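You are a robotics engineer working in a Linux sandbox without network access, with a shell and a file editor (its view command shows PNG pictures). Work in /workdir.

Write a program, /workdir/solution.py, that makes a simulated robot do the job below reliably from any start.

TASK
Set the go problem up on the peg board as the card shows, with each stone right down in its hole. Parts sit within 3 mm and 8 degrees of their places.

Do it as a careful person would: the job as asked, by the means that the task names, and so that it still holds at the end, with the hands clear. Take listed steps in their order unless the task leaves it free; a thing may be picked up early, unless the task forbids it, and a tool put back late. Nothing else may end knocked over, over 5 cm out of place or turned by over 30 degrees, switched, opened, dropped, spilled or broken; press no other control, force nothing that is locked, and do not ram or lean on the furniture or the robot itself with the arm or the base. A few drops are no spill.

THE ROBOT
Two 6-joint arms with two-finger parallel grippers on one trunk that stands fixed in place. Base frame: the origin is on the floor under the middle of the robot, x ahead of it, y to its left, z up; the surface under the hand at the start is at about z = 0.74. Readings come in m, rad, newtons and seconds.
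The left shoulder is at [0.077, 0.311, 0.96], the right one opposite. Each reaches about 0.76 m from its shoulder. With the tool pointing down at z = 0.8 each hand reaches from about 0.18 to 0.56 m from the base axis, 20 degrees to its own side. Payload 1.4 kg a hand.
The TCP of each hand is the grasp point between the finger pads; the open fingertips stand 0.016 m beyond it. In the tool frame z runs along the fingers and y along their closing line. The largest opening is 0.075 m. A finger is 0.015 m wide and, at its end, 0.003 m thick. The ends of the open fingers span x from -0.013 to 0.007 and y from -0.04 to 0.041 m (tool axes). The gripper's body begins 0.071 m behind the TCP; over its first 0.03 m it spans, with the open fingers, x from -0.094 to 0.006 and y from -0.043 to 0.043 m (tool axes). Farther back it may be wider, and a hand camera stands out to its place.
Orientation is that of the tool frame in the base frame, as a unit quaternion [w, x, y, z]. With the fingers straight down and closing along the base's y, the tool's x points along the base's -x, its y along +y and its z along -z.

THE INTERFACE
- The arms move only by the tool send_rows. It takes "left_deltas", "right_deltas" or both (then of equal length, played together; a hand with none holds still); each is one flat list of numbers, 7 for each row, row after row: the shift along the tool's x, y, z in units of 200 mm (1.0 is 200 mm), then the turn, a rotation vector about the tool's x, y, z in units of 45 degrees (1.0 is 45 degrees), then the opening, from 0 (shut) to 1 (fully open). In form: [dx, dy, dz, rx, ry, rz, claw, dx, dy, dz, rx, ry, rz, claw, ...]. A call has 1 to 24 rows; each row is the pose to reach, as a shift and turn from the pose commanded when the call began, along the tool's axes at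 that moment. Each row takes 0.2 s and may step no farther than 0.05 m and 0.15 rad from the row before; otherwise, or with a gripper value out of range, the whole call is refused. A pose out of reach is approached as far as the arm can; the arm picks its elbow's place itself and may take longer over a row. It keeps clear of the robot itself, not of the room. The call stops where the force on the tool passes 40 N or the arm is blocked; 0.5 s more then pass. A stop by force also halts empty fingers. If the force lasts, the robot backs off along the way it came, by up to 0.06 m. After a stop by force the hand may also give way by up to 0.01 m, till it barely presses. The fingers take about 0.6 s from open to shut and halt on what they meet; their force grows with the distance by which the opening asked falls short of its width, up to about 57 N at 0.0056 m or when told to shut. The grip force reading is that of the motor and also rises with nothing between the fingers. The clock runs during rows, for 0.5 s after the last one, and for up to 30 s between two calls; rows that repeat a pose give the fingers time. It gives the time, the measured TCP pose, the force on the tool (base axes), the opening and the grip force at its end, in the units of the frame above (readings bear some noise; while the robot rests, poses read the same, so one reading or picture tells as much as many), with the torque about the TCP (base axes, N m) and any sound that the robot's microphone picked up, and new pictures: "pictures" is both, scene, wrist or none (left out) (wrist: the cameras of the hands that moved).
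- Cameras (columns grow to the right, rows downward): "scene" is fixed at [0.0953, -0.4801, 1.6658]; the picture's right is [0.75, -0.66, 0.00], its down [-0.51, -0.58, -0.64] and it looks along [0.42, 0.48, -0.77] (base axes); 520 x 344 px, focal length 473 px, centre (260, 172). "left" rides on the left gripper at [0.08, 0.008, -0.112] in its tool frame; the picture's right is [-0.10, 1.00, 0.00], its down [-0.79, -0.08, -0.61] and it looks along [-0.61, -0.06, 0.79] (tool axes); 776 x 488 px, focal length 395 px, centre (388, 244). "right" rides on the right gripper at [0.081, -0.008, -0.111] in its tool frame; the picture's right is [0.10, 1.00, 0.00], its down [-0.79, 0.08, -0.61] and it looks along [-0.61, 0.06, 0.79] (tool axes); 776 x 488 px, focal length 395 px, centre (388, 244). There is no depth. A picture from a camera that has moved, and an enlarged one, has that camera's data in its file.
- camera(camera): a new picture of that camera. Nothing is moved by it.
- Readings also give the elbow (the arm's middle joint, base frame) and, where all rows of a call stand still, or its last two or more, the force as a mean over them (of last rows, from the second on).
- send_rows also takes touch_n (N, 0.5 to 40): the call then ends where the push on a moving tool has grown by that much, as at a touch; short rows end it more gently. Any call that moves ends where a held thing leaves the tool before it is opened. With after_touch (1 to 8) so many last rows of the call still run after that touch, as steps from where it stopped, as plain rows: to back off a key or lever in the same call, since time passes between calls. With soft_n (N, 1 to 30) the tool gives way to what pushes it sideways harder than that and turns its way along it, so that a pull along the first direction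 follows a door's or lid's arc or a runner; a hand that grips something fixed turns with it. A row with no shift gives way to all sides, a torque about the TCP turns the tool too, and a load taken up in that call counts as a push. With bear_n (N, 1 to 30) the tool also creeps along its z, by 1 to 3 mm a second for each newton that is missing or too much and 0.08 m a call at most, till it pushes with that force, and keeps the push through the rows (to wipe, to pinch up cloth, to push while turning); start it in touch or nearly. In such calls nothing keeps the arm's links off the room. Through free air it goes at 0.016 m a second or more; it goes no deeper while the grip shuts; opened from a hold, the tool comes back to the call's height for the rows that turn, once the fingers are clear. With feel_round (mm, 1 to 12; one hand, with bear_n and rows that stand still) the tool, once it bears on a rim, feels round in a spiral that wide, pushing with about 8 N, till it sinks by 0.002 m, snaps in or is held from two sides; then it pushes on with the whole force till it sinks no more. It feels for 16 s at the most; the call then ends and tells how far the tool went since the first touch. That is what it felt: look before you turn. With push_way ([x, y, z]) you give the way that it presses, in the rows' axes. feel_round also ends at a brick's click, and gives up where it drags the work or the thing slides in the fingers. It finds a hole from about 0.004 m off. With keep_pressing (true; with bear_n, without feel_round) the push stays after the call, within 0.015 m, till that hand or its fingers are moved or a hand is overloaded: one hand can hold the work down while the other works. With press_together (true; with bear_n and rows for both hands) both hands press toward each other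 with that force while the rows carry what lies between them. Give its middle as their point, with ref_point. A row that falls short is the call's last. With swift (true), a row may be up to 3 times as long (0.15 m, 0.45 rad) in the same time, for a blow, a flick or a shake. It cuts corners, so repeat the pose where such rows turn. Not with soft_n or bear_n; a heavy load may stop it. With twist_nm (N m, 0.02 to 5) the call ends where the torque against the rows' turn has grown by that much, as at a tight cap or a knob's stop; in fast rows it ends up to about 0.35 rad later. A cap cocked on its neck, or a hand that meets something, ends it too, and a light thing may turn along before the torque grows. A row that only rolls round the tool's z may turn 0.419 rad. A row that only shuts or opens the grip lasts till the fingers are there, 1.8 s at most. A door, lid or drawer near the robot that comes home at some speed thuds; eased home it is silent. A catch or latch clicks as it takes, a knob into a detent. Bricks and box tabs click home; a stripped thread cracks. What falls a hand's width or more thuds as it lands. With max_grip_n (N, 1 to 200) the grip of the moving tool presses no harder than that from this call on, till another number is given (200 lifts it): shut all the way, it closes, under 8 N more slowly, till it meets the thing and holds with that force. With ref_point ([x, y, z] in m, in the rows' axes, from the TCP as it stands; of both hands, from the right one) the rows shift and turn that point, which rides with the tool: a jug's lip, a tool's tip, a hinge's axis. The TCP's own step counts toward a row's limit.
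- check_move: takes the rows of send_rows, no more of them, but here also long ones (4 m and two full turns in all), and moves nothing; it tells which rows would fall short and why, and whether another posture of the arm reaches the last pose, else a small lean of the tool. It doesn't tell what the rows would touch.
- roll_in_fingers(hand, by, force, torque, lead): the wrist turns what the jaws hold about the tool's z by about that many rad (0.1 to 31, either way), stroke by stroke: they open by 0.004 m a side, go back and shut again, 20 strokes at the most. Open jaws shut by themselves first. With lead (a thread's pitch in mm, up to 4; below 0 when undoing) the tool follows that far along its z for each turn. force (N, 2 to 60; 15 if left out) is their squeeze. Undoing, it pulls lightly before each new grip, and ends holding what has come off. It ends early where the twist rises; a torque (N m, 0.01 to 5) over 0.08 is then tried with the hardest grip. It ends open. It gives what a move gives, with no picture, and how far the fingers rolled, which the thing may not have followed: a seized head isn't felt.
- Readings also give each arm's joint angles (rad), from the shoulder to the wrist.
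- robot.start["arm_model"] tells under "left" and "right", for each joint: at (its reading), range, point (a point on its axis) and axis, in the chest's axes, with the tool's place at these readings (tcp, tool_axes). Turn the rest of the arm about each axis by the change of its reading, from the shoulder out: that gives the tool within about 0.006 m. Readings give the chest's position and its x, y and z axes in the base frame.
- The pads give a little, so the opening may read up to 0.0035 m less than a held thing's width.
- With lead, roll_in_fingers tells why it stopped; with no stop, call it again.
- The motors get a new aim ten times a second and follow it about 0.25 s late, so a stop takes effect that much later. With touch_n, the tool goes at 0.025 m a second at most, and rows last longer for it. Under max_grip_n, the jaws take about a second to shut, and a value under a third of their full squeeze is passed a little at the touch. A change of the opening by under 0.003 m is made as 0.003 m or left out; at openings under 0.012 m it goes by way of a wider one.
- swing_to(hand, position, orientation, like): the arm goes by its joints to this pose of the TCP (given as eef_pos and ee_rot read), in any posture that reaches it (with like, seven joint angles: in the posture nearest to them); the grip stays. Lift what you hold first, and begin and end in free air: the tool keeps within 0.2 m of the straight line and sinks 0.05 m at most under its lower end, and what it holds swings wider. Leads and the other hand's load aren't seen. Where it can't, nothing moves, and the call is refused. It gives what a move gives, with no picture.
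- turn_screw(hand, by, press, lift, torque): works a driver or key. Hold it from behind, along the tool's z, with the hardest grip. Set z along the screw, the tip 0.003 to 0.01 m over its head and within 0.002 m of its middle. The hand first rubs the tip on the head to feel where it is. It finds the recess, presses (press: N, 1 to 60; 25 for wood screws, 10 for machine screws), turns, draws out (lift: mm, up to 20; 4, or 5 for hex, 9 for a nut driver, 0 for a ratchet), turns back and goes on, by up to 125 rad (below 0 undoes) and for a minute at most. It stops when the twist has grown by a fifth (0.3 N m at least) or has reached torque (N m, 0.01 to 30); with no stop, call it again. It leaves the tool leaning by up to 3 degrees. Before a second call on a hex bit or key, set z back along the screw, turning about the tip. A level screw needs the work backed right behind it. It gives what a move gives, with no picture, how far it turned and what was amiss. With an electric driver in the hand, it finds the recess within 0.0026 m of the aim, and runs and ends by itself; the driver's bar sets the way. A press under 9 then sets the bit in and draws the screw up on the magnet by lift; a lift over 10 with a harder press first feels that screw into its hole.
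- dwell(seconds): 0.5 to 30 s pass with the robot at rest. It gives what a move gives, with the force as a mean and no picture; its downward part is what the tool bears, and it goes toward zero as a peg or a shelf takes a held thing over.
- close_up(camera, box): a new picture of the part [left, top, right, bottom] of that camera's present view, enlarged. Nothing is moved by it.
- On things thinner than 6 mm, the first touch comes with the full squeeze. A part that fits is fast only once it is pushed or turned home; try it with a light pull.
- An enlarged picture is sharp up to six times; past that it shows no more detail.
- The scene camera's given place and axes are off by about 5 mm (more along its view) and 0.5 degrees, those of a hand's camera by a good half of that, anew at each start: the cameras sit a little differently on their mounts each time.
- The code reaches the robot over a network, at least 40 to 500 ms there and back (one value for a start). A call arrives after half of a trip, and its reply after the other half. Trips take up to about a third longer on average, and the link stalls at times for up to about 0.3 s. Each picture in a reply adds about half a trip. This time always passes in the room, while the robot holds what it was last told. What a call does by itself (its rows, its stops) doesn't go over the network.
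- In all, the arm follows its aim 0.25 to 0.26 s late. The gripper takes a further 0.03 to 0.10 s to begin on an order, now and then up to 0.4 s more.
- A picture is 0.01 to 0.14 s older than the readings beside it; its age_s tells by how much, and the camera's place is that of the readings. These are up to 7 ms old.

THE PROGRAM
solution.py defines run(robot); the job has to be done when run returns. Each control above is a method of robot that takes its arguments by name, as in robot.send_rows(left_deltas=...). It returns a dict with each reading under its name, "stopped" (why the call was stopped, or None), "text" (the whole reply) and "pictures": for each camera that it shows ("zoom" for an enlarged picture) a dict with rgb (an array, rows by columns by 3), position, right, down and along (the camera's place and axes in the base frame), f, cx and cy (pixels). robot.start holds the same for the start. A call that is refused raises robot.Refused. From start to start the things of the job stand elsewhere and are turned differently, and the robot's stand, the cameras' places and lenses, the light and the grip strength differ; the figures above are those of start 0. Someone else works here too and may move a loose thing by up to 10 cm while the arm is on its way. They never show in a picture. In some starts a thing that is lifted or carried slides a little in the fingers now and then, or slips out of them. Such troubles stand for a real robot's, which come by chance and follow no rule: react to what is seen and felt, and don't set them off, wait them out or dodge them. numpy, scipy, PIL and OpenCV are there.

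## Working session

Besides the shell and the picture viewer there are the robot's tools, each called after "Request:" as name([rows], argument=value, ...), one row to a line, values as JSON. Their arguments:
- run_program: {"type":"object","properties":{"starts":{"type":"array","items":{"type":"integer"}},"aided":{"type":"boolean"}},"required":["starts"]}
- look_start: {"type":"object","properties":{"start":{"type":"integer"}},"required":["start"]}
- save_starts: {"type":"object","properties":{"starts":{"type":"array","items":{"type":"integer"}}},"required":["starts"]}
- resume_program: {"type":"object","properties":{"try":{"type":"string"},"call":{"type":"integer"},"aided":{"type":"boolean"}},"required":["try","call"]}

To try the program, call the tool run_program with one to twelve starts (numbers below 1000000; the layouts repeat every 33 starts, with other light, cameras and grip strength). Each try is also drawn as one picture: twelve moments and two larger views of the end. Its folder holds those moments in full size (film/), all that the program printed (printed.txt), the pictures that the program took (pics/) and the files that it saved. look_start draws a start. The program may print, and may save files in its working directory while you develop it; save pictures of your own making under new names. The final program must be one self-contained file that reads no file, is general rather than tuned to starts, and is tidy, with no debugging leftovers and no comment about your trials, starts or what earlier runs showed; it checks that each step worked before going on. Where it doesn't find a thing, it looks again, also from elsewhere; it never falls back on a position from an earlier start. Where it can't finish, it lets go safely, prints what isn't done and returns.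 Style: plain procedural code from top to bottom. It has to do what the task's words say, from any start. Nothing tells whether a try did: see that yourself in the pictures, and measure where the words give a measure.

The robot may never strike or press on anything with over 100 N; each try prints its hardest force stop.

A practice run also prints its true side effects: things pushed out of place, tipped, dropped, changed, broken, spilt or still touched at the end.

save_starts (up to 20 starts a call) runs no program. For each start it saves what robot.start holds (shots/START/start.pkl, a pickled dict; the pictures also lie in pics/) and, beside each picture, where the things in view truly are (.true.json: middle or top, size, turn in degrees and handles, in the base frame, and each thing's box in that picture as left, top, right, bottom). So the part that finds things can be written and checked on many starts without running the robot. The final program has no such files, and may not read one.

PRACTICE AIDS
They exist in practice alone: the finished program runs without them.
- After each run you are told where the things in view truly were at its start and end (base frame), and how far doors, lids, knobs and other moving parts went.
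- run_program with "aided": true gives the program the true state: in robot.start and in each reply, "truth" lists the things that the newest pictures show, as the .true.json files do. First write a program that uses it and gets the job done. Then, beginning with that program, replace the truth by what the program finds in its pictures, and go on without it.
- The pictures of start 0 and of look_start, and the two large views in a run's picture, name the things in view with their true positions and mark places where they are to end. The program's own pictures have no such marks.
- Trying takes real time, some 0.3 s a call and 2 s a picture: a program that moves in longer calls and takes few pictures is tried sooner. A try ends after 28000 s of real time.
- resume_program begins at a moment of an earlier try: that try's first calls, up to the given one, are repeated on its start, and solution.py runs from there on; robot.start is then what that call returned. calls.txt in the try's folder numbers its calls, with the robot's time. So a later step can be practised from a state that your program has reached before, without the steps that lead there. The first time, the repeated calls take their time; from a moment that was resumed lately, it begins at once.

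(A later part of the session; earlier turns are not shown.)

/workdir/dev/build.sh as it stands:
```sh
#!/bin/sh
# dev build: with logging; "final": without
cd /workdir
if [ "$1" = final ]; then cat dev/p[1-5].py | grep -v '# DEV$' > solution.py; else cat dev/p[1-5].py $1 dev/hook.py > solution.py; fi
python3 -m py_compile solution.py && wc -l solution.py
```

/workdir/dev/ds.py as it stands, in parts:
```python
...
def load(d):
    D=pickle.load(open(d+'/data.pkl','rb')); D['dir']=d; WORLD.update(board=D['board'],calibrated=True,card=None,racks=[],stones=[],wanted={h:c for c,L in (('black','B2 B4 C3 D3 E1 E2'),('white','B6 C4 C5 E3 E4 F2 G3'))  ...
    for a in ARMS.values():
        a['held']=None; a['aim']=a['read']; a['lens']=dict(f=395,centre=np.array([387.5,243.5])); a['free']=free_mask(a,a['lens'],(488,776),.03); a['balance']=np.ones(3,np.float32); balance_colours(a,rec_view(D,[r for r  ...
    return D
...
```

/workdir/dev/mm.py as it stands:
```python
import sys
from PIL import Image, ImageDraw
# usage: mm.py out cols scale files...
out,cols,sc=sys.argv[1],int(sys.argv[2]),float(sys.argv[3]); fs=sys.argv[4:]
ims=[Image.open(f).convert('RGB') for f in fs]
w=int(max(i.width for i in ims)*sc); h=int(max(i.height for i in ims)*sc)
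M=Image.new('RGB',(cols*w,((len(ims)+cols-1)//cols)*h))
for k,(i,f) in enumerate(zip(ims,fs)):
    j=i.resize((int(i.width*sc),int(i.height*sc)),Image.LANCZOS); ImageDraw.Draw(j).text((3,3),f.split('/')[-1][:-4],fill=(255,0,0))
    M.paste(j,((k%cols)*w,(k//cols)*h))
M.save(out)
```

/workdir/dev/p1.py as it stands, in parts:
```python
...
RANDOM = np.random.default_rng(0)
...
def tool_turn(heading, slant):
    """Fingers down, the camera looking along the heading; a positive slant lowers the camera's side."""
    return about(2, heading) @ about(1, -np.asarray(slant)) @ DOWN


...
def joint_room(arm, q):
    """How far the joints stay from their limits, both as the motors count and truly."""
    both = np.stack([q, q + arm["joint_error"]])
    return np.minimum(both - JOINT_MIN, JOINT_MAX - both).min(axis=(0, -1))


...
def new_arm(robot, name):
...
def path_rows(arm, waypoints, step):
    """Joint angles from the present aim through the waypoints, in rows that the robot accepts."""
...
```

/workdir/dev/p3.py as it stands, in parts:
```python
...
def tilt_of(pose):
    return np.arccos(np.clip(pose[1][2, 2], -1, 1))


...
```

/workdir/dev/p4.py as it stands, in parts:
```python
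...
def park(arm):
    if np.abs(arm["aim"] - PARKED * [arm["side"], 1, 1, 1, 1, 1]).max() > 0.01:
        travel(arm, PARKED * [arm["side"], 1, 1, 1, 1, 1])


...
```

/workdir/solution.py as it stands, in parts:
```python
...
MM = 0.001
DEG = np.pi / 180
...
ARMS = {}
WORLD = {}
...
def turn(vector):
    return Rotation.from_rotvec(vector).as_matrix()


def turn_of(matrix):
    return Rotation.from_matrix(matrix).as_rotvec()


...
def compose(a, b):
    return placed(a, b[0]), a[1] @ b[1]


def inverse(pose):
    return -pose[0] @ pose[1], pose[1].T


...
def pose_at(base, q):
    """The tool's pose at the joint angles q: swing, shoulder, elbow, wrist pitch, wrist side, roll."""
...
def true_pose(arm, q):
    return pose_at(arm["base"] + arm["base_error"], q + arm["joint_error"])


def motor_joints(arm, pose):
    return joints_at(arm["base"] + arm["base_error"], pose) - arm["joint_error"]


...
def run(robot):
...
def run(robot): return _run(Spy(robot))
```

```bash
cd /workdir; ls runs; cut -c1-170 runs/009_start40/out.txt | head -150
```

```text
002_start1
004_start0
005_start0
005_start20
005_start6
006_start0
007_start18
007_start7
008_start35
008_start38
008_start41
008_start43
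008_start44
008_start45
008_start48
008_start52
008_start57
008_start60
008_start64
008_start65
009_start36
009_start40
[41] left misfit 4.3 9 joint [-0.    -0.     0.559  2.564 -0.207  0.857] tips True [ 0.481 -0.068  0.76 ]
[84] right misfit 4.3 8 joint [ 0.867 -0.903  1.282  0.263 -2.179  0.832] tips True [ 0.485 -0.064  0.76 ]
[264] stones bR bR bR bR bR wR wR wR wR w59 wR w90 racks 2
[264] PLAN white [ 0.519 -0.239  0.749] tilt 90 -> B6 right cost 1.65 lean [-77.5   0. ] gap 26
[275] refind white match 0.55 size 123 off [-0.12  -1.043 -0.274] axis 0.6 - pics/164_zoom.png
[281] refind white match 0.53 size 116 off [ 0.782  0.181 -1.183] axis 0.8 - pics/169_zoom.png
[281] grip miss [0.817 0.723 0.302] z -0.5 read-aim [-0.542 -0.625  1.624]
[283] shut gap 16.2 expect [ 0.817  0.723 11.302] [-77.5   0. ]
[287] held white match 0.58 size 65 at [-0.359  0.036 11.979] lean [-78.881   0.061] gap 16.2  pics/173_zoom.png
[287] lay at [ 0.27 -0.08  0.75] tilt 58
[292] held white match 0.37 size 63 at [-0.156 -0.003 11.632] lean [-79.652   0.03 ] gap 16.2 full pics/176_zoom.png
[315] stones bR bR bR bR bR wR wR wR wR w59 wR w58 racks 2
[315] PLAN white [ 0.272 -0.08   0.75 ] tilt 58 -> B6 right cost 0.37 lean [27.5  0. ] gap 26
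[325] refind white match 0.29 size 129 off [ 0.264 -0.206 -1.649] axis 0.7 B pics/196_zoom.png
[331] refind white match 0.32 size 131 off [2.05  1.149 4.173] axis 0.5 - pics/201_zoom.png
[331] grip miss [-3.045 -0.811  2.978] z -4.1 read-aim [-1.523 -0.39   1.279]
[338] refind white match 0.32 size 129 off [-0.456 -0.061  2.13 ] axis 0.3 - pics/206_zoom.png
[338] grip miss [ 0.208  0.519 -0.864] z 0.9 read-aim [-0.322 -0.973  2.101]
[341] shut gap 16.5 expect [ 1.708  0.519 13.381] [27.5  0. ]
[345] held white match 0.47 size 79 at [ 2.359 -0.01  11.961] lean [27.168  0.078] gap 16.2  pics/210_zoom.png
[345] lay at [ 0.27 -0.08  0.75] tilt 58
[348] held white match 0.50 size 79 at [ 2.176  0.005 12.275] lean [27.133  0.219] gap 16.2  pics/214_zoom.png
[369] TROUBLE a stone that was laid down is not there
[573] stones bR bR bR bR bR wR wR wR wR wR w59 w58 b179 racks 2
[573] PLAN white [ 0.42  -0.425  0.75 ] tilt 59 -> B6 right cost 1.20 lean [37.5  0. ] gap 26
[588] refind white match 0.54 size 134 off [ 2.54  -1.784 -1.922] axis 0.2 - pics/348_zoom.png
[594] refind white match 0.41 size 143 off [ 1.014  0.134 -2.117] axis 0.5 - pics/352_zoom.png
[594] grip miss [ 0.076 -0.437  1.111] z -0.8 read-aim [-2.454 -1.504  2.976]
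[596] shut gap 16.5 expect [ 1.576 -0.437 15.909] [37.5  0. ]
[600] held white match 0.54 size 104 at [ 1.19   0.026 16.454] lean [37.314  0.236] gap 16.5  pics/356_zoom.png
[608] held white match 0.43 size 106 at [ 0.886  0.065 16.971] lean [37.156  0.66 ] gap 16.5  pics/360_zoom.png
[608] hover miss [-0.773 -2.829 11.516] tilt 0.3 trim [ 0.144  0.255 -0.323 -0.355 -0.09  -0.749]
[611] held white match 0.43 size 106 at [ 0.867  0.131 16.979] lean [37.043  0.246] gap 16.5  pics/363_zoom.png
[611] hover miss [-0.37   0.099  3.978] tilt 0.3 trim [ 0.154  0.425 -0.728  0.036 -0.184 -0.6  ]
[614] held white match 0.46 size 76 at [ 1.373  0.014 16.189] lean [37.251  0.44 ] gap 16.5  pics/366_zoom.png
[614] down [-0.098 -0.09  -6.4  ] tilt 1.1 tool [  0.902   0.489 -10.729] F [-1.6, -1.0, 1.6] read-aim [ 1.876 -1.89   3.341]
[616] held white match 0.40 size 76 at [ 1.128  0.057 16.571] lean [36.89   0.219] gap 16.5 full pics/369_zoom.png
[616] down [  1.001   2.836 -11.058] tilt 0.8 tool [  1.558   2.957 -15.252] F [0.0, -0.8, 3.0] read-aim [ 1.988 -1.481  3.882]
[623] refind white match 0.51 size 107 off [ 0.33   0.361 -0.203] axis 0.0 B pics/375_zoom.png
[623] stones bR bR bR bR bR wR wR wR wR wR w58 b179 wB6 racks 2
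[623] PLAN black [0.511 0.269 0.748] tilt 179 -> B2 left cost 3.25 lean [-157.5    0. ] gap 26
[639] refind black match 0.45 size 141 off [-0.523 -0.659 -5.656] axis 0.2 - pics/381_zoom.png
[645] refind black match 0.49 size 143 off [ 1.258 -6.039 -4.097] axis 0.8 - pics/385_zoom.png
[645] grip miss [-1.675  0.266  2.435] z -1.6 read-aim [-0.33  -0.245  1.948]
[654] refind black match 0.49 size 143 off [ 1.156 -4.605 -2.421] axis 0.9 - pics/391_zoom.png
[654] grip miss [-1.991  0.358  1.839] z -1.0 read-aim [-0.853 -0.301  2.175]
[656] shut gap 16.5 expect [-1.991  0.358 12.839] [-157.5    0. ]
[660] held black match 0.57 size 91 at [-1.871 -0.043 12.698] lean [-157.671    0.203] gap 16.5  pics/395_zoom.png
[660] lay at [0.27 0.08 0.75] tilt 123
[669] held black match 0.57 size 89 at [-2.002 -0.064 12.794] lean [-157.814    0.132] gap 16.5  pics/399_zoom.png
[692] stones bR bR bR bR bR wR wR wR wR wR w58 wB6 b122 racks 2
[692] PLAN black [0.279 0.077 0.75 ] tilt 122 -> B2 right cost 1.75 lean [-92.5   0. ] gap 26
[705] refind black match 0.46 size 141 off [ 1.36   1.612 -2.213] axis 1.9 B pics/418_zoom.png
[711] refind black match 0.56 size 127 off [1.764 3.862 3.457] axis 1.9 - pics/422_zoom.png
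[711] grip miss [-1.523 -0.478  3.143] z -2.0 read-aim [ 1.231 -0.09   2.15 ]
[719] refind black match 0.49 size 129 off [-2.97  -3.48   0.156] axis 3.0 - pics/427_zoom.png
[719] grip miss [ 3.733 -0.701 -2.197] z 0.1 read-aim [ 0.527 -0.371  3.767]
[726] refind black match 0.57 size 127 off [ 0.466  0.828 -0.171] axis 2.3 - pics/432_zoom.png
[726] grip miss [-0.556  0.31   0.395] z -0.1 read-aim [ 0.915 -0.701  3.582]
[729] shut gap 16.5 expect [-0.556  0.31  11.395] [-92.5   0. ]
[733] held black match 0.59 size 77 at [-0.588  0.038 11.149] lean [-92.496   0.229] gap 16.5  pics/437_zoom.png
[733] lay at [ 0.27 -0.2   0.75] tilt 58
[741] held black match 0.58 size 78 at [-0.725  0.075 11.449] lean [-92.92    0.698] gap 16.5  pics/441_zoom.png
[759] stones bR bR bR bR bR wR wR wR wR wR w58 wB6 b58 racks 2
[759] PLAN black [ 0.278 -0.201  0.75 ] tilt 58 -> B2 right cost 0.41 lean [32.5  0. ] gap 26
[764] refind black match -0.06 size 112 off [2.628 7.843 0.855] axis 6.7 - pics/458_zoom.png
[764] TROUBLE a black stone is not where it was
```

View /workdir/runs/009_start40/film.png

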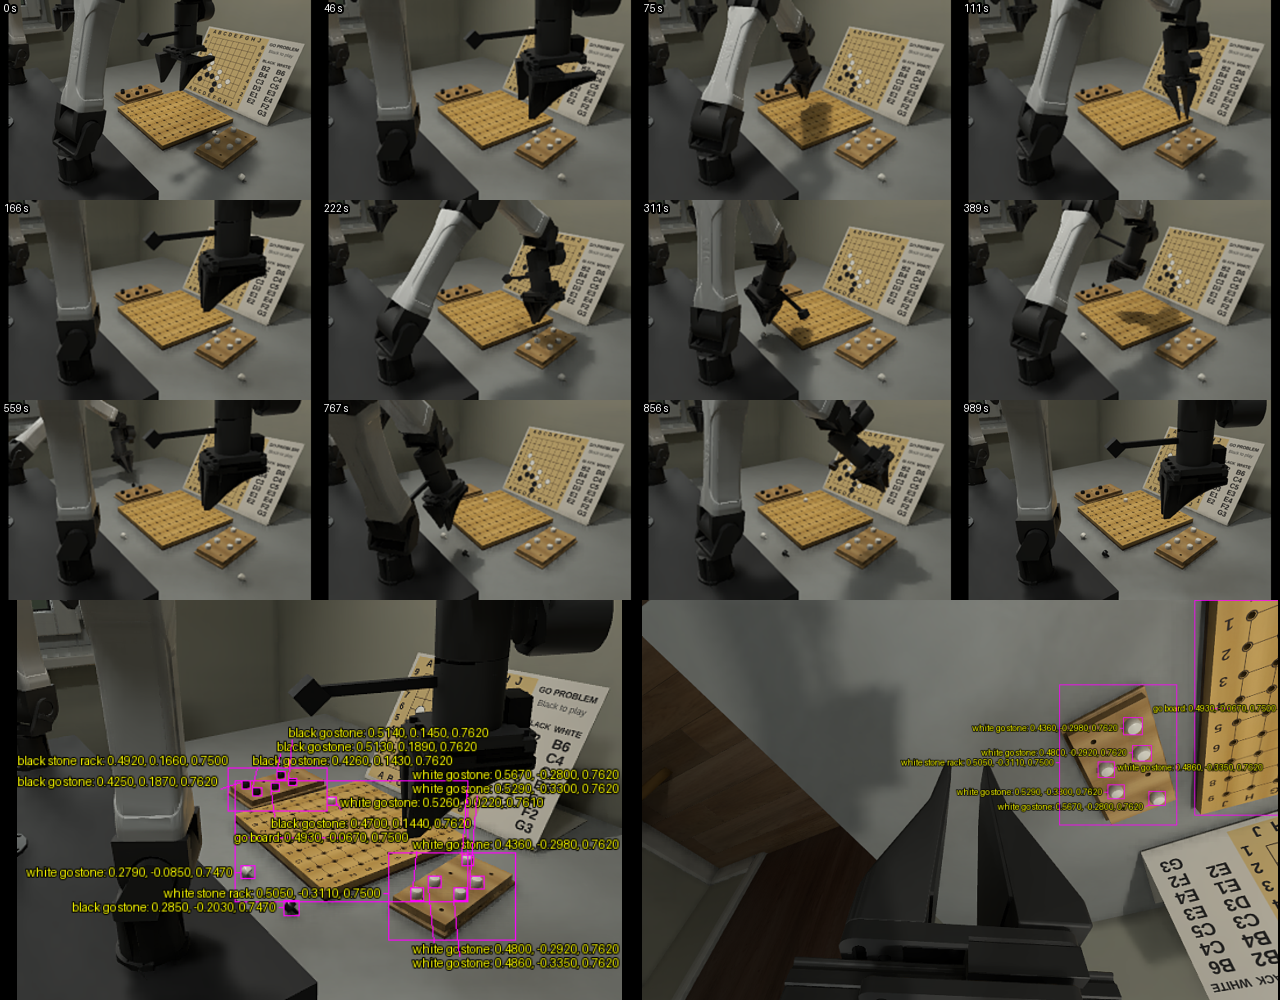

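```bash
cd /workdir; ls runs/009_start40 | head -30; ls runs/009_start40/film | head -30; grep -n -i "stop" runs/009_start40/calls.txt | head; head -5 runs/009_start40/calls.txt | cut -c1-300; tail -30 runs/009_start40/calls.txt | cut -c1-200; cat runs/009_start40/printed.txt | cut -c1-400; cat dev/ds.py
```

```text
calls.txt
film
film.png
out.txt
pics
printed.txt
solution.py
00_0s.png
01_46s.png
02_75s.png
03_111s.png
04_166s.png
05_222s.png
06_311s.png
07_389s.png
08_559s.png
09_767s.png
10_856s.png
11_989s.png
1 3.2 s send_rows
2 7.0 s send_rows
3 7.2 s camera
4 9.7 s send_rows
5 9.9 s camera
502 929.7 s send_rows
503 932.8 s send_rows
504 933.0 s camera
505 933.4 s close_up
506 937.6 s send_rows
507 937.8 s camera
508 938.2 s close_up
509 946.3 s send_rows
510 946.5 s camera
511 946.9 s close_up
512 951.5 s send_rows
513 951.7 s camera
514 952.1 s close_up
515 954.0 s send_rows
516 954.2 s camera
517 954.6 s close_up
518 961.8 s send_rows
519 962.9 s send_rows
520 963.1 s camera
521 963.7 s close_up
522 968.5 s send_rows
523 971.6 s send_rows
524 971.8 s camera
525 972.2 s close_up
526 976.4 s send_rows
527 976.7 s camera
528 977.0 s close_up
529 982.6 s send_rows
530 984.1 s send_rows
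531 988.6 s send_rows
a stone that was laid down is not there
a black stone is not where it was
the right arm stopped: stopped in row 12 (right hand): the force on the tool passed its limit at 40 N (the readings are from after the stop); the commanded pose is now the measured one
not set: B2 B4 B6 C3 C4 C5 D3 E1 E2 E3 E4 F2 G3
import pickle,sys,glob,os,time,numpy as np,cv2
for _p in sorted(glob.glob('/workdir/dev/p[1-5].py')): exec(open(_p).read())
np.set_printoptions(precision=3,suppress=True,linewidth=200)
RUNS=[d for d in sorted(glob.glob('/workdir/runs/00[78]_start*'),key=lambda d:int(d.split('start')[1])) if not d.endswith('44')]
def load(d):
    D=pickle.load(open(d+'/data.pkl','rb')); D['dir']=d; WORLD.update(board=D['board'],calibrated=True,card=None,racks=[],stones=[],wanted={h:c for c,L in (('black','B2 B4 C3 D3 E1 E2'),('white','B6 C4 C5 E3 E4 F2 G3')) for h in [('ABCDEFGHJ'.index(n[0]),int(n[1])-1) for n in L.split()]},failures=[],surveys=0,last_place=np.zeros(3)); ARMS.clear(); ARMS.update(D['arms'])
    for a in ARMS.values():
        a['held']=None; a['aim']=a['read']; a['lens']=dict(f=395,centre=np.array([387.5,243.5])); a['free']=free_mask(a,a['lens'],(488,776),.03); a['balance']=np.ones(3,np.float32); balance_colours(a,rec_view(D,[r for r in D['views'] if r['arm']==a['name'] and r['tag']=='cal' and r['on_board'] is not None][0]))
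    return D
def rec_view(D,r):
    rgb=cv2.imread(D['dir']+'/'+r['file'])[...,::-1]; arm=dict(D['arms'][r['arm']],gap=r['gap'])
    pose=compose(D['board'],r['on_board']) if r['on_board'] is not None else compose(true_pose(arm,r['read']),arm['mount'])
    v=new_view(arm,dict(rgb=rgb,f=r['f'],cx=r['centre'][0]+.5,cy=r['centre'][1]+.5),pose); v['on_board']=r['on_board']; v['rec']=r; return v
def to_world(D,p):
    b=D['truth'][0]; return placed(D['board'],(np.array(p)-b['centre']-[0,0,.01])@about(2,(b['yaw']+90)*DEG))
def tile(ims,cols,out='/workdir/v.png'):
    h=max(i.shape[0] for i in ims); w=max(i.shape[1] for i in ims); M=np.zeros((h*-(-len(ims)//cols),w*cols,3),np.uint8)
    for k,i in enumerate(ims):
        i=np.clip(i,0,255); i=i if i.ndim==3 else np.dstack([i]*3); M[k//cols*h:k//cols*h+i.shape[0],k%cols*w:k%cols*w+i.shape[1]]=i
    cv2.imwrite(out,M[...,::-1])
def log(*a): print(*a)
LAST=[None]*3
```

```bash
cd /workdir; ls shots | tr '\n' ' '; echo; ls runs/009_start40/pics | head -8; cat runs/009_start40/pics/$(ls runs/009_start40/pics | grep zoom.json | head -1); ls runs/009_start40/pics | wc -l; du -sh runs; df -h . | tail -1; python3 -c "
import pickle;s=pickle.load(open('shots/7/start.pkl','rb'));print(s.keys());print(s['pictures']['left'].keys())"; cat shots/7/pics/000_scene.true.json | head -c 1500
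```

```text
0 1 10 11 12 13 14 15 16 17 18 19 2 20 21 22 23 24 25 26 27 28 29 3 30 31 32 33 34 35 36 37 38 39 4 5 6 7 8 9 
000_left.json
000_left.png
000_right.json
000_right.png
000_scene.json
000_scene.png
004_left.json
004_left.png
{"position": [0.2814, 0.024, 0.8782], "right": [0.4381, 0.8978, 0.0458], "down": [0.2128, -0.1529, 0.9651], "along": [0.8734, -0.4131, -0.258], "f": 1075.5, "cx": 386.6, "cy": 324.3, "age_s": 0.042}528
1.1G	runs
/dev/vda        252G  2.7G   79G   4% /
dict_keys(['stopped', 'text', 'time_s', 'left_eef_pos', 'left_ee_rot', 'left_force', 'left_wrist_torque', 'left_opening', 'left_grasp_force', 'left_joint angles', 'left_elbow', 'right_eef_pos', 'right_ee_rot', 'right_force', 'right_wrist_torque', 'right_opening', 'right_grasp_force', 'right_joint angles', 'right_elbow', 'chest position', 'chest axes', 'pictures', 'arm_model'])
dict_keys(['position', 'right', 'down', 'along', 'f', 'cx', 'cy', 'age_s', 'rgb'])
{"time_s": 0.0, "things": [{"name": "go board", "centre": [0.493, -0.067, 0.75], "size": [0.3, 0.3, 0.02], "yaw": -92.0, "tilt": 0, "foot_top_z": [0.74, 0.76], "box": [197, 164, 359, 241]}, {"name": "black go stone", "centre": [0.425, 0.187, 0.762], "size": [0.018, 0.018, 0.024], "yaw": 91.0, "tilt": 0, "foot_top_z": [0.75, 0.774], "box": [217, 152, 224, 158]}, {"name": "black go stone", "centre": [0.426, 0.143, 0.762], "size": [0.018, 0.018, 0.024], "yaw": 91.0, "tilt": 0, "foot_top_z": [0.75, 0.774]}, {"name": "black go stone", "centre": [0.443, 0.221, 0.752], "size": [0.018, 0.018, 0.024], "yaw": -30.0, "tilt": 0, "foot_top_z": [0.74, 0.764]}, {"name": "black go stone", "centre": [0.47, 0.144, 0.762], "size": [0.018, 0.018, 0.024], "yaw": 91.0, "tilt": 0, "foot_top_z": [0.75, 0.774], "box": [237, 156, 244, 162]}, {"name": "black go stone",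 "centre": [0.513, 0.189, 0.762], "size": [0.018, 0.018, 0.024], "yaw": 91.0, "tilt": 0, "foot_top_z": [0.75, 0.774], "box": [249, 149, 256, 155]}, {"name": "black go stone", "centre": [0.514, 0.145, 0.762], "size": [0.018, 0.018, 0.024], "yaw": 91.0, "tilt": 0, "foot_top_z": [0.75, 0.774], "box": [253, 154, 260, 160]}, {"name": "white go stone", "centre": [0.436, -0.298, 0.762], "size": [0.018, 0.018, 0.024], "yaw": 98.0, "tilt": 0, "foot_top_z": [0.75, 0.774], "box": [263, 242, 274, 253]}, {"name": "white go stone", "centre": [0.428, -0.429, 0.747], "size": [0.018, 0.018, 0.024], "yaw": 90.0, "tilt": 58, "foot_top_z": [0.732, 0.763], "b
```

Request:
save_starts(starts=[40,36])

```text
shots/40: start.pkl, pics/000_scene.true.json, pics/000_right.true.json, pics/000_left.true.json
shots/36: start.pkl, pics/000_scene.true.json, pics/000_right.true.json, pics/000_left.true.json
```

```bash
cd /workdir; cat > dev/rp009.py <<'EOF'
# replay of run 009 (no recorded replies): fakes the readings
import sys,glob,json,pickle,os,cv2,numpy as np
d=sys.argv[1]; S=d.split('start')[1]
src=open(d+'/solution.py').read().split('\nimport os, pickle')[0]
exec(src)
np.set_printoptions(precision=3,suppress=True,linewidth=200)
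LAST=[None]*3
def log(*a): pass
files=sorted([f for f in glob.glob(d+'/pics/*.png') if not os.path.basename(f).startswith('000')],key=lambda f:int(os.path.basename(f).split('_')[0]))
class Done(Exception): pass
class R:
    start=pickle.load(open(f'shots/{S}/start.pkl','rb')); n=0; k=0; limit=int(sys.argv[2]); gaps={'left':.075,'right':.075}
    def pic(s,name):
        s.n+=1; f=files[s.k]; s.k+=1; m=json.load(open(f[:-3]+'json')) if os.path.exists(f[:-3]+'json') else {}
        m['rgb']=cv2.imread(f)[...,::-1].copy(); LAST[0]=f; return {'pictures':{name:m}}
    def camera(s,camera): return s.pic(camera)
    def close_up(s,camera,box): return s.pic('zoom')
    def send_rows(s,**kw):
        s.n+=1
        if s.n>s.limit: raise Done
        name=[k for k in kw if k.endswith('deltas')][0][:-7]; arm=ARMS[name]; D=np.array(kw[name+'_deltas']).reshape(-1,7)
        p0,R0=pose_at(arm['base'],arm['aim']); p=p0+R0@D[-1,:3]*.2; Rm=R0@turn(D[-1,3:6]*45*DEG); x,y,z,w=Rotation.from_matrix(Rm).as_quat()
        return {'stopped':None,name+'_eef_pos':p,name+'_ee_rot':[w,x,y,z],name+'_opening':max(D[-1,6]*.075,.0163 if D[-1,6]*.075<.01 else 0),name+'_force':[0,0,0]}
r=R()
EOF
cat > /tmp/a.py <<'EOF'
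exec(open('/workdir/dev/rp009.py').read())
_fa=fit_arms
def fit_arms():
    m=_fa(); print(LAST[0][-14:],'misfit %.1f'%m,WORLD['board'][0],[ (a['joint_error']/DEG).round(1) for a in ARMS.values()])
    return m
def read_problem(): raise Done
try: run(r)
except Done: pass
for arm in ARMS.values():
    print(arm['name'],arm['base_error']/MM,(arm['mount'][0]-arm['given_mount'][0])/MM,turn_of(arm['mount'][1]@arm['given_mount'][1].T)/DEG)
    for q,ob in arm['sightings']:
        model,seen=compose(true_pose(arm,q),arm['mount']),compose(WORLD['board'],ob)
        print((q/DEG).round(0),(model[0]-seen[0])/MM,turn_of(model[1]@seen[1].T)/DEG,'joint diff',(motor_joints(arm,compose(seen,inverse(arm['mount'])))-q)/DEG)
EOF
python3 /tmp/a.py runs/009_start40 100
```

```text
s/004_left.png misfit 0.6 [ 0.486 -0.068  0.76 ] [array([-0. ,  0.2,  0.2,  1.9, -0.5,  0. ]), array([0., 0., 0., 0., 0., 0.])]
s/006_left.png misfit 1.5 [ 0.486 -0.067  0.76 ] [array([ 0. ,  0.1,  0.5,  2.1, -0.5,  0.8]), array([0., 0., 0., 0., 0., 0.])]
s/009_left.png misfit 2.1 [ 0.483 -0.066  0.76 ] [array([0. , 0.2, 0.5, 2.2, 0.1, 1. ]), array([0., 0., 0., 0., 0., 0.])]
s/012_zoom.png misfit 2.4 [ 0.481 -0.066  0.76 ] [array([ 0. , -0.4,  1.1,  2.3, -0. ,  0.6]), array([0., 0., 0., 0., 0., 0.])]
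s/015_left.png misfit 2.6 [ 0.481 -0.066  0.76 ] [array([-0. , -0.3,  1. ,  2.5, -0. ,  0.7]), array([0., 0., 0., 0., 0., 0.])]
s/017_left.png misfit 3.2 [ 0.481 -0.068  0.76 ] [array([-0. ,  0. ,  0.7,  2.5, -0.1,  0.8]), array([0., 0., 0., 0., 0., 0.])]
s/020_left.png misfit 3.4 [ 0.481 -0.068  0.76 ] [array([-0. , -0. ,  0.8,  2.5, -0.1,  0.8]), array([0., 0., 0., 0., 0., 0.])]
s/023_left.png misfit 3.9 [ 0.481 -0.068  0.76 ] [array([-0. , -0. ,  0.7,  2.5, -0.2,  0.7]), array([0., 0., 0., 0., 0., 0.])]
s/025_left.png misfit 4.3 [ 0.481 -0.068  0.76 ] [array([-0. ,  0. ,  0.6,  2.6, -0.2,  0.9]), array([0., 0., 0., 0., 0., 0.])]
/031_right.png misfit 4.3 [ 0.487 -0.061  0.76 ] [array([ 0.9,  0. ,  0.5,  2.6, -0.2,  0.9]), array([ 0.5, -0.1,  0.2,  0.3, -2.1,  1.1])]
/033_right.png misfit 4.3 [ 0.486 -0.062  0.76 ] [array([ 0.8,  0. ,  0.5,  2.6, -0.2,  0.9]), array([ 1. ,  0. ,  0.1,  0.2, -2.5,  0.6])]
/036_right.png misfit 4.3 [ 0.487 -0.061  0.76 ] [array([ 0.8,  0. ,  0.5,  2.6, -0.2,  0.9]), array([ 1. ,  0.2,  0.5, -0.2, -2.4,  1. ])]
s/039_zoom.png misfit 4.3 [ 0.487 -0.062  0.76 ] [array([ 0.8,  0. ,  0.5,  2.6, -0.2,  0.9]), array([ 1.1, -0.3,  0.5,  0.3, -2.5,  0.8])]
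/042_right.png misfit 4.3 [ 0.486 -0.063  0.76 ] [array([ 0.6,  0. ,  0.5,  2.6, -0.2,  0.9]), array([ 1. , -0.3,  0.5,  0.5, -2.3,  0.6])]
/045_right.png misfit 4.3 [ 0.486 -0.063  0.76 ] [array([ 0.7,  0. ,  0.5,  2.6, -0.2,  0.9]), array([ 1. , -0.2,  0.4,  0.6, -2.3,  0.8])]
/047_right.png misfit 4.3 [ 0.486 -0.063  0.76 ] [array([ 0.7,  0. ,  0.5,  2.6, -0.2,  1. ]), array([ 0.8, -0.3,  0.6,  0.4, -2.1,  0.9])]
/050_right.png misfit 4.3 [ 0.485 -0.064  0.76 ] [array([ 0.5,  0. ,  0.5,  2.6, -0.2,  1. ]), array([ 0.8, -0.6,  0.9,  0.4, -2.1,  0.8])]
left [ 0.058 -0.404  0.268] [ 3.151 -1.876  2.038] [ 0.044 -0.224  0.013]
[-28.  32.  81.  62.   0.   3.] [ 1.777  1.665 -0.637] [ 0.478  0.467 -0.111] joint diff [-0.255 -0.613  0.496 -0.517 -0.196  0.375]
[-40.  33.  76.  61.   3.  15.] [ 1.818 -0.001 -0.344] [-0.05   0.072 -0.083] joint diff [-0.15  -0.369  0.485 -0.129  0.112  0.221]
[-46.  43.  69.  57.  -5. -34.] [-0.317  0.591  0.14 ] [-0.437 -0.037  0.031] joint diff [-0.076  0.427 -0.514  0.424  0.283  0.007]
[-48.  31. 103.  11.  15.  22.] [-0.646 -1.923  0.08 ] [-0.116 -0.018  0.577] joint diff [ 0.135 -0.083  0.193 -0.183 -0.317 -0.663]
[-44.  63.  41.  74.   0.  19.] [-0.332 -0.11   0.052] [-0.322 -0.152 -0.023] joint diff [ 0.026  0.434 -0.685  0.583  0.127 -0.003]
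[-47.  59.  42.  76.   5.  96.] [-1.216 -1.155  4.281] [-0.072 -0.012 -0.395] joint diff [ 0.18  -0.339  1.595 -1.178  0.038  0.215]
[-46.  59.  50.  46.  13.  28.] [-0.553 -1.122 -0.107] [-0.013 -0.291  0.159] joint diff [ 0.144  0.113 -0.156  0.209 -0.297 -0.213]
[-34.  42.  79.  56.   0. -42.] [ 0.816  2.061 -1.332] [ 0.378  0.34  -0.215] joint diff [-0.223 -0.246 -0.126 -0.121 -0.128  0.439]
[-22.  40.  82.  32. -11. -26.] [-1.404  0.399 -2.4  ] [0.212 0.17  0.127] joint diff [ 0.029 -0.064 -0.544  0.39  -0.182 -0.094]
right [-0.058  0.404  0.818] [ 3.274 -3.425  2.033] [ 0.23  -0.289  0.06 ]
[ 24.  16. 101.  55.   0.   1.] [-0.868 -1.027 -0.851] [-0.12   0.046  0.283] joint diff [-0.021  0.172 -0.469  0.214  0.056 -0.272]
[32. 25. 98. 50.  9. 46.] [-0.418 -0.884 -0.702] [ 0.603  0.016 -0.169] joint diff [ 0.216  0.32  -0.357  0.353 -0.516  0.009]
[ 31.  17. 126.   2.  -5. -11.] [ 0.77   1.429 -0.542] [ 0.262 -0.132 -0.471] joint diff [ 0.019 -0.174  0.127  0.245  0.125  0.462]
[31. 41. 81. 58.  2. -8.] [0.251 0.587 0.474] [-0.156  0.222  0.15 ] joint diff [-0.096 -0.266  0.423 -0.428  0.017 -0.054]
[ 33.  36.  83.  59.  -3. -85.] [-0.653 -0.218  1.101] [0.2  0.08 0.08] joint diff [ 0.005  0.18  -0.135  0.007 -0.211 -0.085]
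[ 33.  38.  89.  28.  -6. -18.] [0.042 1.566 1.023] [ 0.167 -0.084 -0.268] joint diff [-0.089  0.03   0.244 -0.16   0.06   0.368]
[16. 31. 98. 51.  2. 58.] [ 1.557 -1.326  0.546] [-0.561  0.333  0.373] joint diff [ 0.133 -0.37   0.382 -0.496  0.441 -0.508]
[ 5. 36. 91. 35. 19. 41.] [-0.624 -0.531 -1.867] [-0.211  0.017  0.106] joint diff [-0.004 -0.051 -0.437  0.4    0.165 -0.171]
```

```bash
cd /workdir; cat > /tmp/a.py <<'EOF'
exec(open('/workdir/dev/rp009.py').read())
_i=inspect; _sp=stone_places; _s=send
def inspect(place):
    s=_i(place); print(r.n,LAST[0][-14:],'inspect',place,'->',s and (s['colour'],s['pose'][0],round(tilt_of(s['pose'])/DEG),s['seated']),flush=True); return s
def stone_places(views):
    P=_sp(views); print(r.n,'places',[(p[:2].round(3).tolist(),round(float(s),2)) for p,s in P[:18]],flush=True); return P
TR=[]
def send(arm,rows,opening=None,**o):
    TR.append((r.n+1,arm['name'],np.array(rows),opening)); return _s(arm,rows,opening,**o)
try: run(r)
except Done: pass
finally:
    for a in ARMS.values(): a['robot']=None
    pickle.dump((WORLD,ARMS,TR),open('/tmp/s40.pkl','wb'))
EOF
time python3 /tmp/a.py runs/009_start40 529
```

```text
104 places [([0.572, -0.316], 0.81), ([0.538, -0.346], 0.81), ([0.578, 0.312], 0.79), ([0.54, -0.286], 0.79), ([0.546, -0.182], 0.79), ([0.504, -0.378], 0.78), ([0.48, 0.366], 0.77), ([0.472, -0.344], 0.75), ([0.508, 0.312], 0.73), ([0.5, 0.342], 0.72), ([0.462, -0.306], 0.71), ([0.482, -0.112], 0.7), ([0.566, 0.338], 0.59), ([0.628, 0.324], 0.55), ([0.61, 0.06], 0.52), ([0.412, 0.228], 0.5), ([0.612, 0.078], 0.47), ([0.434, 0.366], 0.44)]
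115 s/132_zoom.png inspect [ 0.504 -0.378  0.769] -> None
126 s/144_zoom.png inspect [ 0.538 -0.346  0.769] -> None
136 s/156_zoom.png inspect [ 0.572 -0.316  0.769] -> None
147 s/169_zoom.png inspect [ 0.462 -0.306  0.753] -> None
157 s/183_zoom.png inspect [ 0.54  -0.286  0.769] -> None
168 s/196_zoom.png inspect [ 0.546 -0.182  0.753] -> ('black', array([ 0.546, -0.186,  0.75 ]), 104, False)
178 s/210_zoom.png inspect [ 0.482 -0.112  0.753] -> None
189 s/225_zoom.png inspect [0.61  0.06  0.768] -> None
198 /241_right.png inspect [0.612 0.078 0.768] -> None
209 s/259_left.png inspect [0.412 0.228 0.753] -> None
219 s/274_zoom.png inspect [0.578 0.312 0.753] -> None
229 s/285_zoom.png inspect [0.508 0.312 0.753] -> None
240 s/294_zoom.png inspect [0.628 0.324 0.753] -> None
251 s/307_zoom.png inspect [0.566 0.338 0.753] -> None
261 s/317_zoom.png inspect [0.5   0.342 0.753] -> None
271 s/326_zoom.png inspect [0.48  0.366 0.753] -> None
a black stone is not where it was
298 places [([0.676, 0.282], 0.61), ([0.574, 0.178], 0.59), ([0.68, 0.152], 0.59), ([0.642, 0.518], 0.59), ([0.664, 0.51], 0.54), ([0.652, 0.402], 0.51), ([0.596, 0.23], 0.38), ([0.548, 0.234], 0.36), ([0.566, 0.234], 0.35), ([0.636, 0.228], 0.35)]
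307 /362_right.png inspect [0.68  0.152 0.753] -> None
318 /374_right.png inspect [0.574 0.178 0.753] -> None
327 s/390_left.png inspect [0.676 0.282 0.753] -> None
336 s/404_left.png inspect [0.652 0.402 0.768] -> None
345 /417_right.png inspect [0.664 0.51  0.768] -> None
354 /431_right.png inspect [0.642 0.518 0.768] -> None
404 places [([0.27, 0.148], 0.82), ([0.4, 0.494], 0.8), ([0.272, 0.3], 0.8), ([0.266, 0.458], 0.72), ([0.412, -0.126], 0.65), ([0.552, -0.494], 0.64), ([0.184, 0.366], 0.63), ([0.312, 0.574], 0.61), ([0.284, 0.032], 0.58), ([0.37, -0.15], 0.55), ([0.39, 0.324], 0.55), ([0.598, 0.14], 0.54), ([0.4, -0.156], 0.54), ([0.474, -0.222], 0.53), ([0.352, -0.146], 0.53), ([0.672, -0.212], 0.53), ([0.356, 0.188], 0.52), ([0.546, 0.534], 0.51)]
416 /502_right.png inspect [ 0.552 -0.494  0.753] -> None
426 /514_right.png inspect [ 0.474 -0.222  0.753] -> None
435 /524_right.png inspect [ 0.672 -0.212  0.753] -> None
445 /535_right.png inspect [ 0.316 -0.172  0.753] -> None
456 /547_right.png inspect [ 0.416 -0.16   0.753] -> None
466 /558_right.png inspect [ 0.4   -0.156  0.753] -> None
476 /568_right.png inspect [ 0.37  -0.15   0.753] -> None
486 /579_right.png inspect [ 0.352 -0.146  0.753] -> NoneTraceback (most recent call last):
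  File "/tmp/a.py", line 10, in <module>
    try: run(r)
         ~~~^^^
  File "<string>", line 1516, in run
  File "<string>", line 1492, in set_problem_up
  File "<string>", line 1099, in survey
  File "/tmp/a.py", line 4, in inspect
    s=_i(place); print(r.n,LAST[0][-14:],'inspect',place,'->',s and (s['colour'],s['pose'][0],round(tilt_of(s['pose'])/DEG),s['seated']),flush=True); return s
  File "<string>", line 1059, in inspect
  File "<string>", line 317, in close_up
  File "<string>", line 17, in close_up
  File "<string>", line 14, in pic
IndexError: list index out of range

real	1m24.604s
user	1m37.792s
sys	0m1.862s
```

```bash
cd /workdir; P=runs/009_start40/pics; L=$(ls $P/*.png | sort -t/ -k4 -n | tail -18); for f in $L; do case $f in *zoom*) ;; *) echo $f $(python3 -c "
import json;m=json.load(open('${f%png}json'));print(m['position'],m['along'])");; esac; done; python3 dev/mm.py v.png 3 0.55 $(echo "$L" | grep -v zoom)
```

```text
runs/009_start40/pics/551_right.png [0.5531, -0.2034, 1.1302] [0.4395, -0.5046, -0.7431]
runs/009_start40/pics/555_right.png [0.4978, -0.3281, 1.0357] [0.8152, 0.5737, -0.0793]
runs/009_start40/pics/558_right.png [0.488, -0.1912, 1.0114] [0.9537, -0.2785, 0.1135]
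runs/009_start40/pics/561_right.png [0.2787, -0.0421, 0.909] [0.7938, -0.0982, -0.6002]
runs/009_start40/pics/565_right.png [0.2669, 0.0319, 0.7815] [0.7368, -0.6744, 0.0483]
runs/009_start40/pics/568_right.png [0.1901, -0.0128, 0.7934] [0.9372, -0.3427, 0.0646]
runs/009_start40/pics/572_right.png [0.3762, -0.059, 1.0684] [0.4765, -0.7201, -0.5045]
runs/009_start40/pics/576_right.png [0.3791, -0.2566, 0.9864] [0.7415, 0.5625, -0.3658]
runs/009_start40/pics/579_right.png [0.3549, -0.1448, 0.9085] [0.9814, -0.1121, 0.156]
```

View /workdir/v.png

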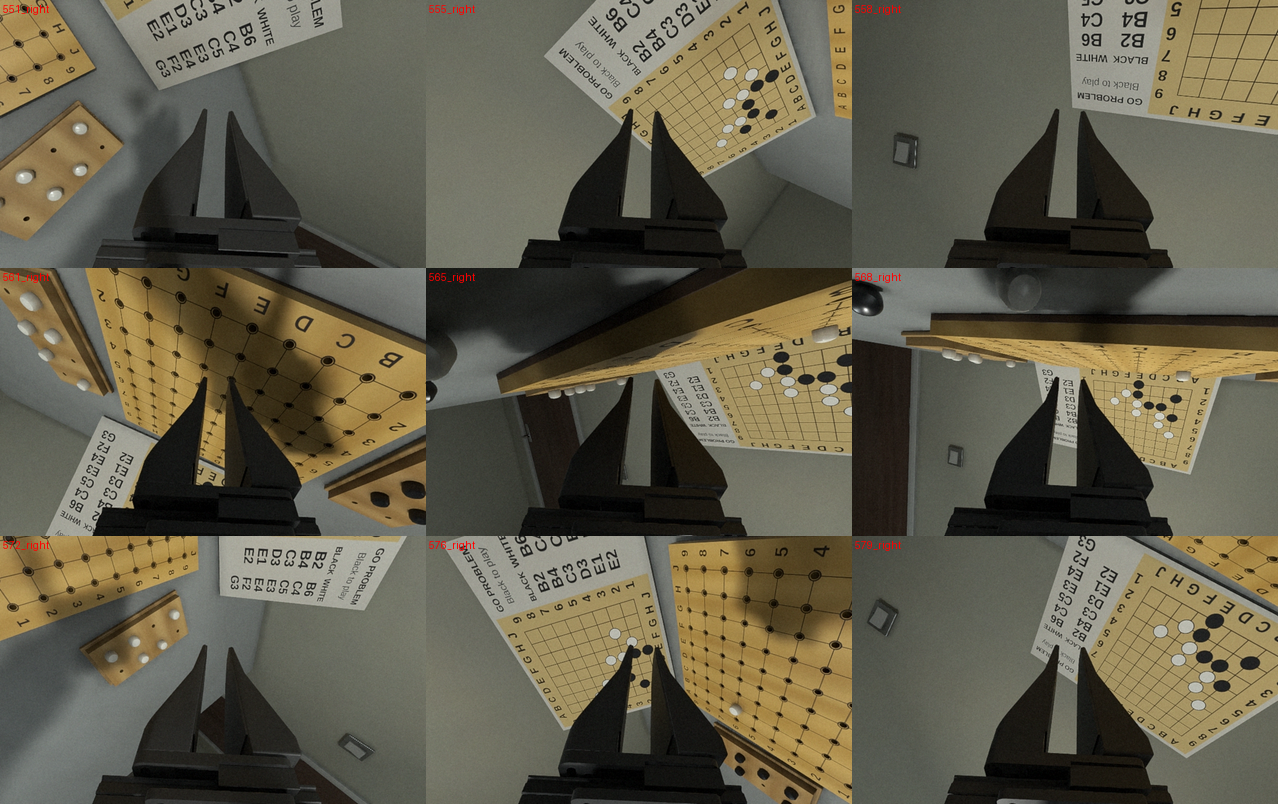

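```bash
cd /workdir; P=runs/009_start40/pics; L=$(ls $P/*.png | sort -t/ -k4 -n | awk -F/ '{n=$4+0; if(n>=440&&n<=480)print}' | grep -v zoom); for f in $L; do echo $f $(python3 -c "
import json;m=json.load(open('${f%png}json'));print(m['position'],m['along'])"); done; python3 dev/mm.py v.png 4 0.42 $L; awk '$2>735 && $2<800' runs/009_start40/calls.txt | tr '\n' ';'
```

```text
runs/009_start40/pics/440_right.png [0.2765, -0.21, 0.9163] [0.0761, 0.025, -0.9968]
runs/009_start40/pics/446_right.png [0.2729, -0.1997, 0.9421] [0.254, -0.1611, -0.9538]
runs/009_start40/pics/450_right.png [0.2139, -0.0856, 0.8971] [0.444, -0.699, -0.5605]
runs/009_start40/pics/453_right.png [0.0921, -0.1985, 0.9545] [0.8396, 0.0554, -0.5404]
runs/009_start40/pics/457_right.png [0.1133, -0.2218, 0.9481] [0.7933, 0.2237, -0.5662]
runs/009_start40/pics/463_right.png [0.1126, -0.2231, 0.9471] [0.7966, 0.2221, -0.5622]
runs/009_start40/pics/465_right.png [0.1971, -0.1935, 1.0509] [0.7009, 0.3581, -0.6168]
runs/009_start40/pics/467_right.png [0.2921, -0.1572, 1.125] [0.6397, 0.3944, -0.6597]
runs/009_start40/pics/469_right.png [0.3579, -0.1373, 1.1627] [0.6073, 0.4003, -0.6862]
runs/009_start40/pics/471_right.png [0.113, -0.3447, 0.9843] [0.7581, 0.2313, -0.6097]
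runs/009_start40/pics/473_right.png [0.2197, -0.3179, 1.057] [0.7113, 0.298, -0.6364]
runs/009_start40/pics/475_right.png [0.3167, -0.2917, 1.1273] [0.6523, 0.3467, -0.6741]
runs/009_start40/pics/478_right.png [0.4091, -0.0735, 1.1249] [0.5436, -0.774, -0.3246]
391 738.4 s send_rows;392 740.9 s send_rows;393 741.1 s camera;394 741.5 s close_up;395 743.7 s send_rows;396 745.2 s send_rows;397 747.3 s send_rows;398 749.4 s send_rows;399 749.6 s camera;400 750.0 s close_up;401 751.0 s send_rows;402 754.5 s send_rows;403 754.7 s camera;404 755.0 s close_up;405 758.6 s send_rows;406 759.0 s camera;407 759.3 s close_up;408 763.0 s send_rows;409 764.3 s send_rows;410 764.7 s camera;411 765.1 s close_up;412 766.6 s send_rows;413 767.5 s send_rows;414 768.9 s send_rows;415 769.1 s camera;416 771.8 s send_rows;417 772.0 s camera;418 774.5 s send_rows;419 774.7 s camera;420 776.2 s send_rows;421 776.4 s camera;422 779.1 s send_rows;423 779.3 s camera;424 781.7 s send_rows;425 781.9 s camera;426 784.4 s send_rows;427 784.6 s camera;428 789.6 s send_rows;429 792.3 s send_rows;430 792.5 s camera;431 795.4 s send_rows;432 797.1 s send_rows;
```

View /workdir/v.png

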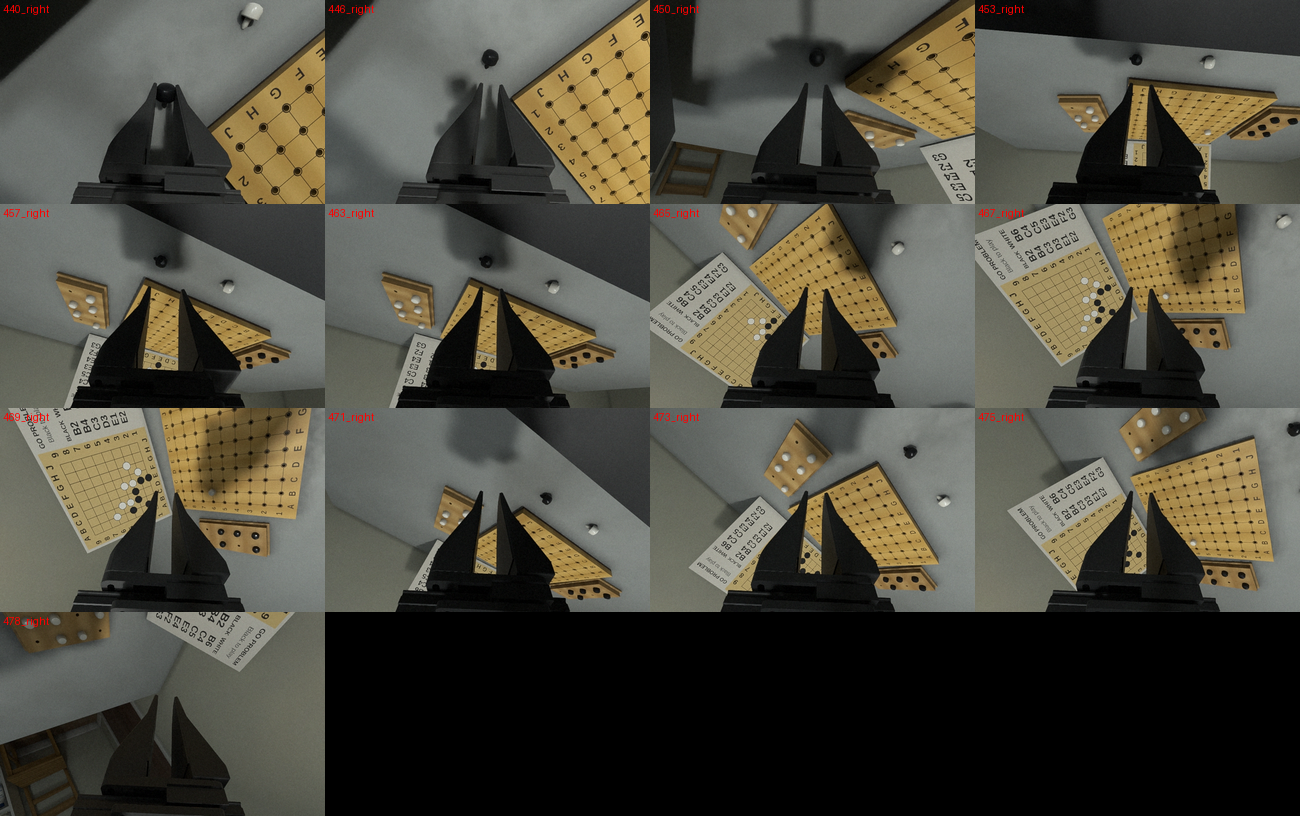

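```bash
cd /workdir; cat > dev/hook.py <<'EOF'

import os, pickle, glob, sys, time, traceback, copy
np.set_printoptions(precision=3,suppress=True,linewidth=200)
LAST=[None,None,0.0,0]; LIVE='runs' in os.getcwd(); OUT=open('out.txt','w') if LIVE else sys.stdout
REC=open('rec.pkl','wb') if LIVE else None
def log(*a): print(f'[{LAST[2]:.0f} #{LAST[3]}]',*a,file=OUT,flush=True)
def _state(): return dict(WORLD),{n:{k:v for k,v in a.items() if k not in('robot','free','sightings')} for n,a in ARMS.items()}
def _strip(rep):
    rep=dict(rep); rep['pictures']={n:dict({k:v for k,v in p.items() if k!='rgb'},file=max(glob.glob('pics/*_'+n+'.png'),key=lambda f:int(os.path.basename(f).split('_')[0]),default=None)) for n,p in rep.get('pictures',{}).items()}; return rep
class Spy:
    def __init__(s,r):
        s.r=r; s.start=r.start; s.Refused=r.Refused
        if REC: pickle.dump(('start',None,r.start,None),REC)
    def __getattr__(s,k):
        f=getattr(s.r,k)
        def g(**kw):
            LAST[3]+=1
            try: rep=f(**kw)
            except s.Refused as e:
                log('REFUSED',k,str(e)[:200])
                if REC: pickle.dump((k,kw,e.args,None),REC)
                raise
            if REC:
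                st=_strip(rep); pickle.dump((k,kw,st,(_state(),[f.name for f in traceback.extract_stack()[-8:-1]])),REC); REC.flush()
                for p in st['pictures'].values(): LAST[0]=p['file']
            LAST[1]=rep.get('truth',LAST[1]); LAST[2]=rep.get('time_s',LAST[2]); return rep
        return g
_run=run
def run(robot):
    try: return _run(Spy(robot))
    except Exception: log(traceback.format_exc()); raise
EOF
cat > dev/t_short.py <<'EOF'

def deltas_of(arm,part):
    p0,R0=pose_at(arm["base"],arm["aim"]); p,R=pose_at(arm["base"],part)
    return np.c_[(p-p0)@R0/0.2,turn_of(R0.T@R)/(45*DEG),np.full(len(part),.3)].ravel().tolist()
def run(robot):
    WORLD.update(board=None,calibrated=False,card=None,racks=[],stones=[])
    ARMS.update({name:new_arm(robot,name) for name in("left","right")})
    res=[]
    for arm in ARMS.values():
        park(arm); n=0; shown=0
        while n<330:
            place=[RANDOM.uniform(.12,.42),arm['side']*RANDOM.uniform(-.1,.6),RANDOM.uniform(.75,.95)]
            q=motor_joints(arm,(np.array(place),tool_turn(RANDOM.uniform(-np.pi,np.pi),RANDOM.uniform(-45,50)*DEG)))
            if joint_room(arm,q)<0.03: continue
            n+=1
            rep=robot.check_move(**{arm['name']+'_deltas':deltas_of(arm,np.linspace(arm['aim'],q,21)[1:])})
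            res.append((arm['name'],arm['aim'],q,rep['text']))
            if n<3: log(rep)
    pickle.dump(res,open('res.pkl','wb'))
    arm=ARMS['right']
    for name,a,q,t in res:
        if name=='right' and 'short' in t and 'itself' in t or name=='right' and 'own' in t:
            rep=robot.send_rows(right_deltas=deltas_of(arm,np.array(path_rows(arm,[q],.045))[:24])); log({k:v for k,v in rep.items() if 'left' not in k})
            p,Q=rep['right_eef_pos'],rep['right_ee_rot']
            rep=robot.swing_to(hand='right',position=list(p),orientation=list(Q)); log({k:v for k,v in rep.items() if 'left' not in k})
            break
EOF
dev/build.sh dev/t_short.py
```

```text
1579 solution.py
```

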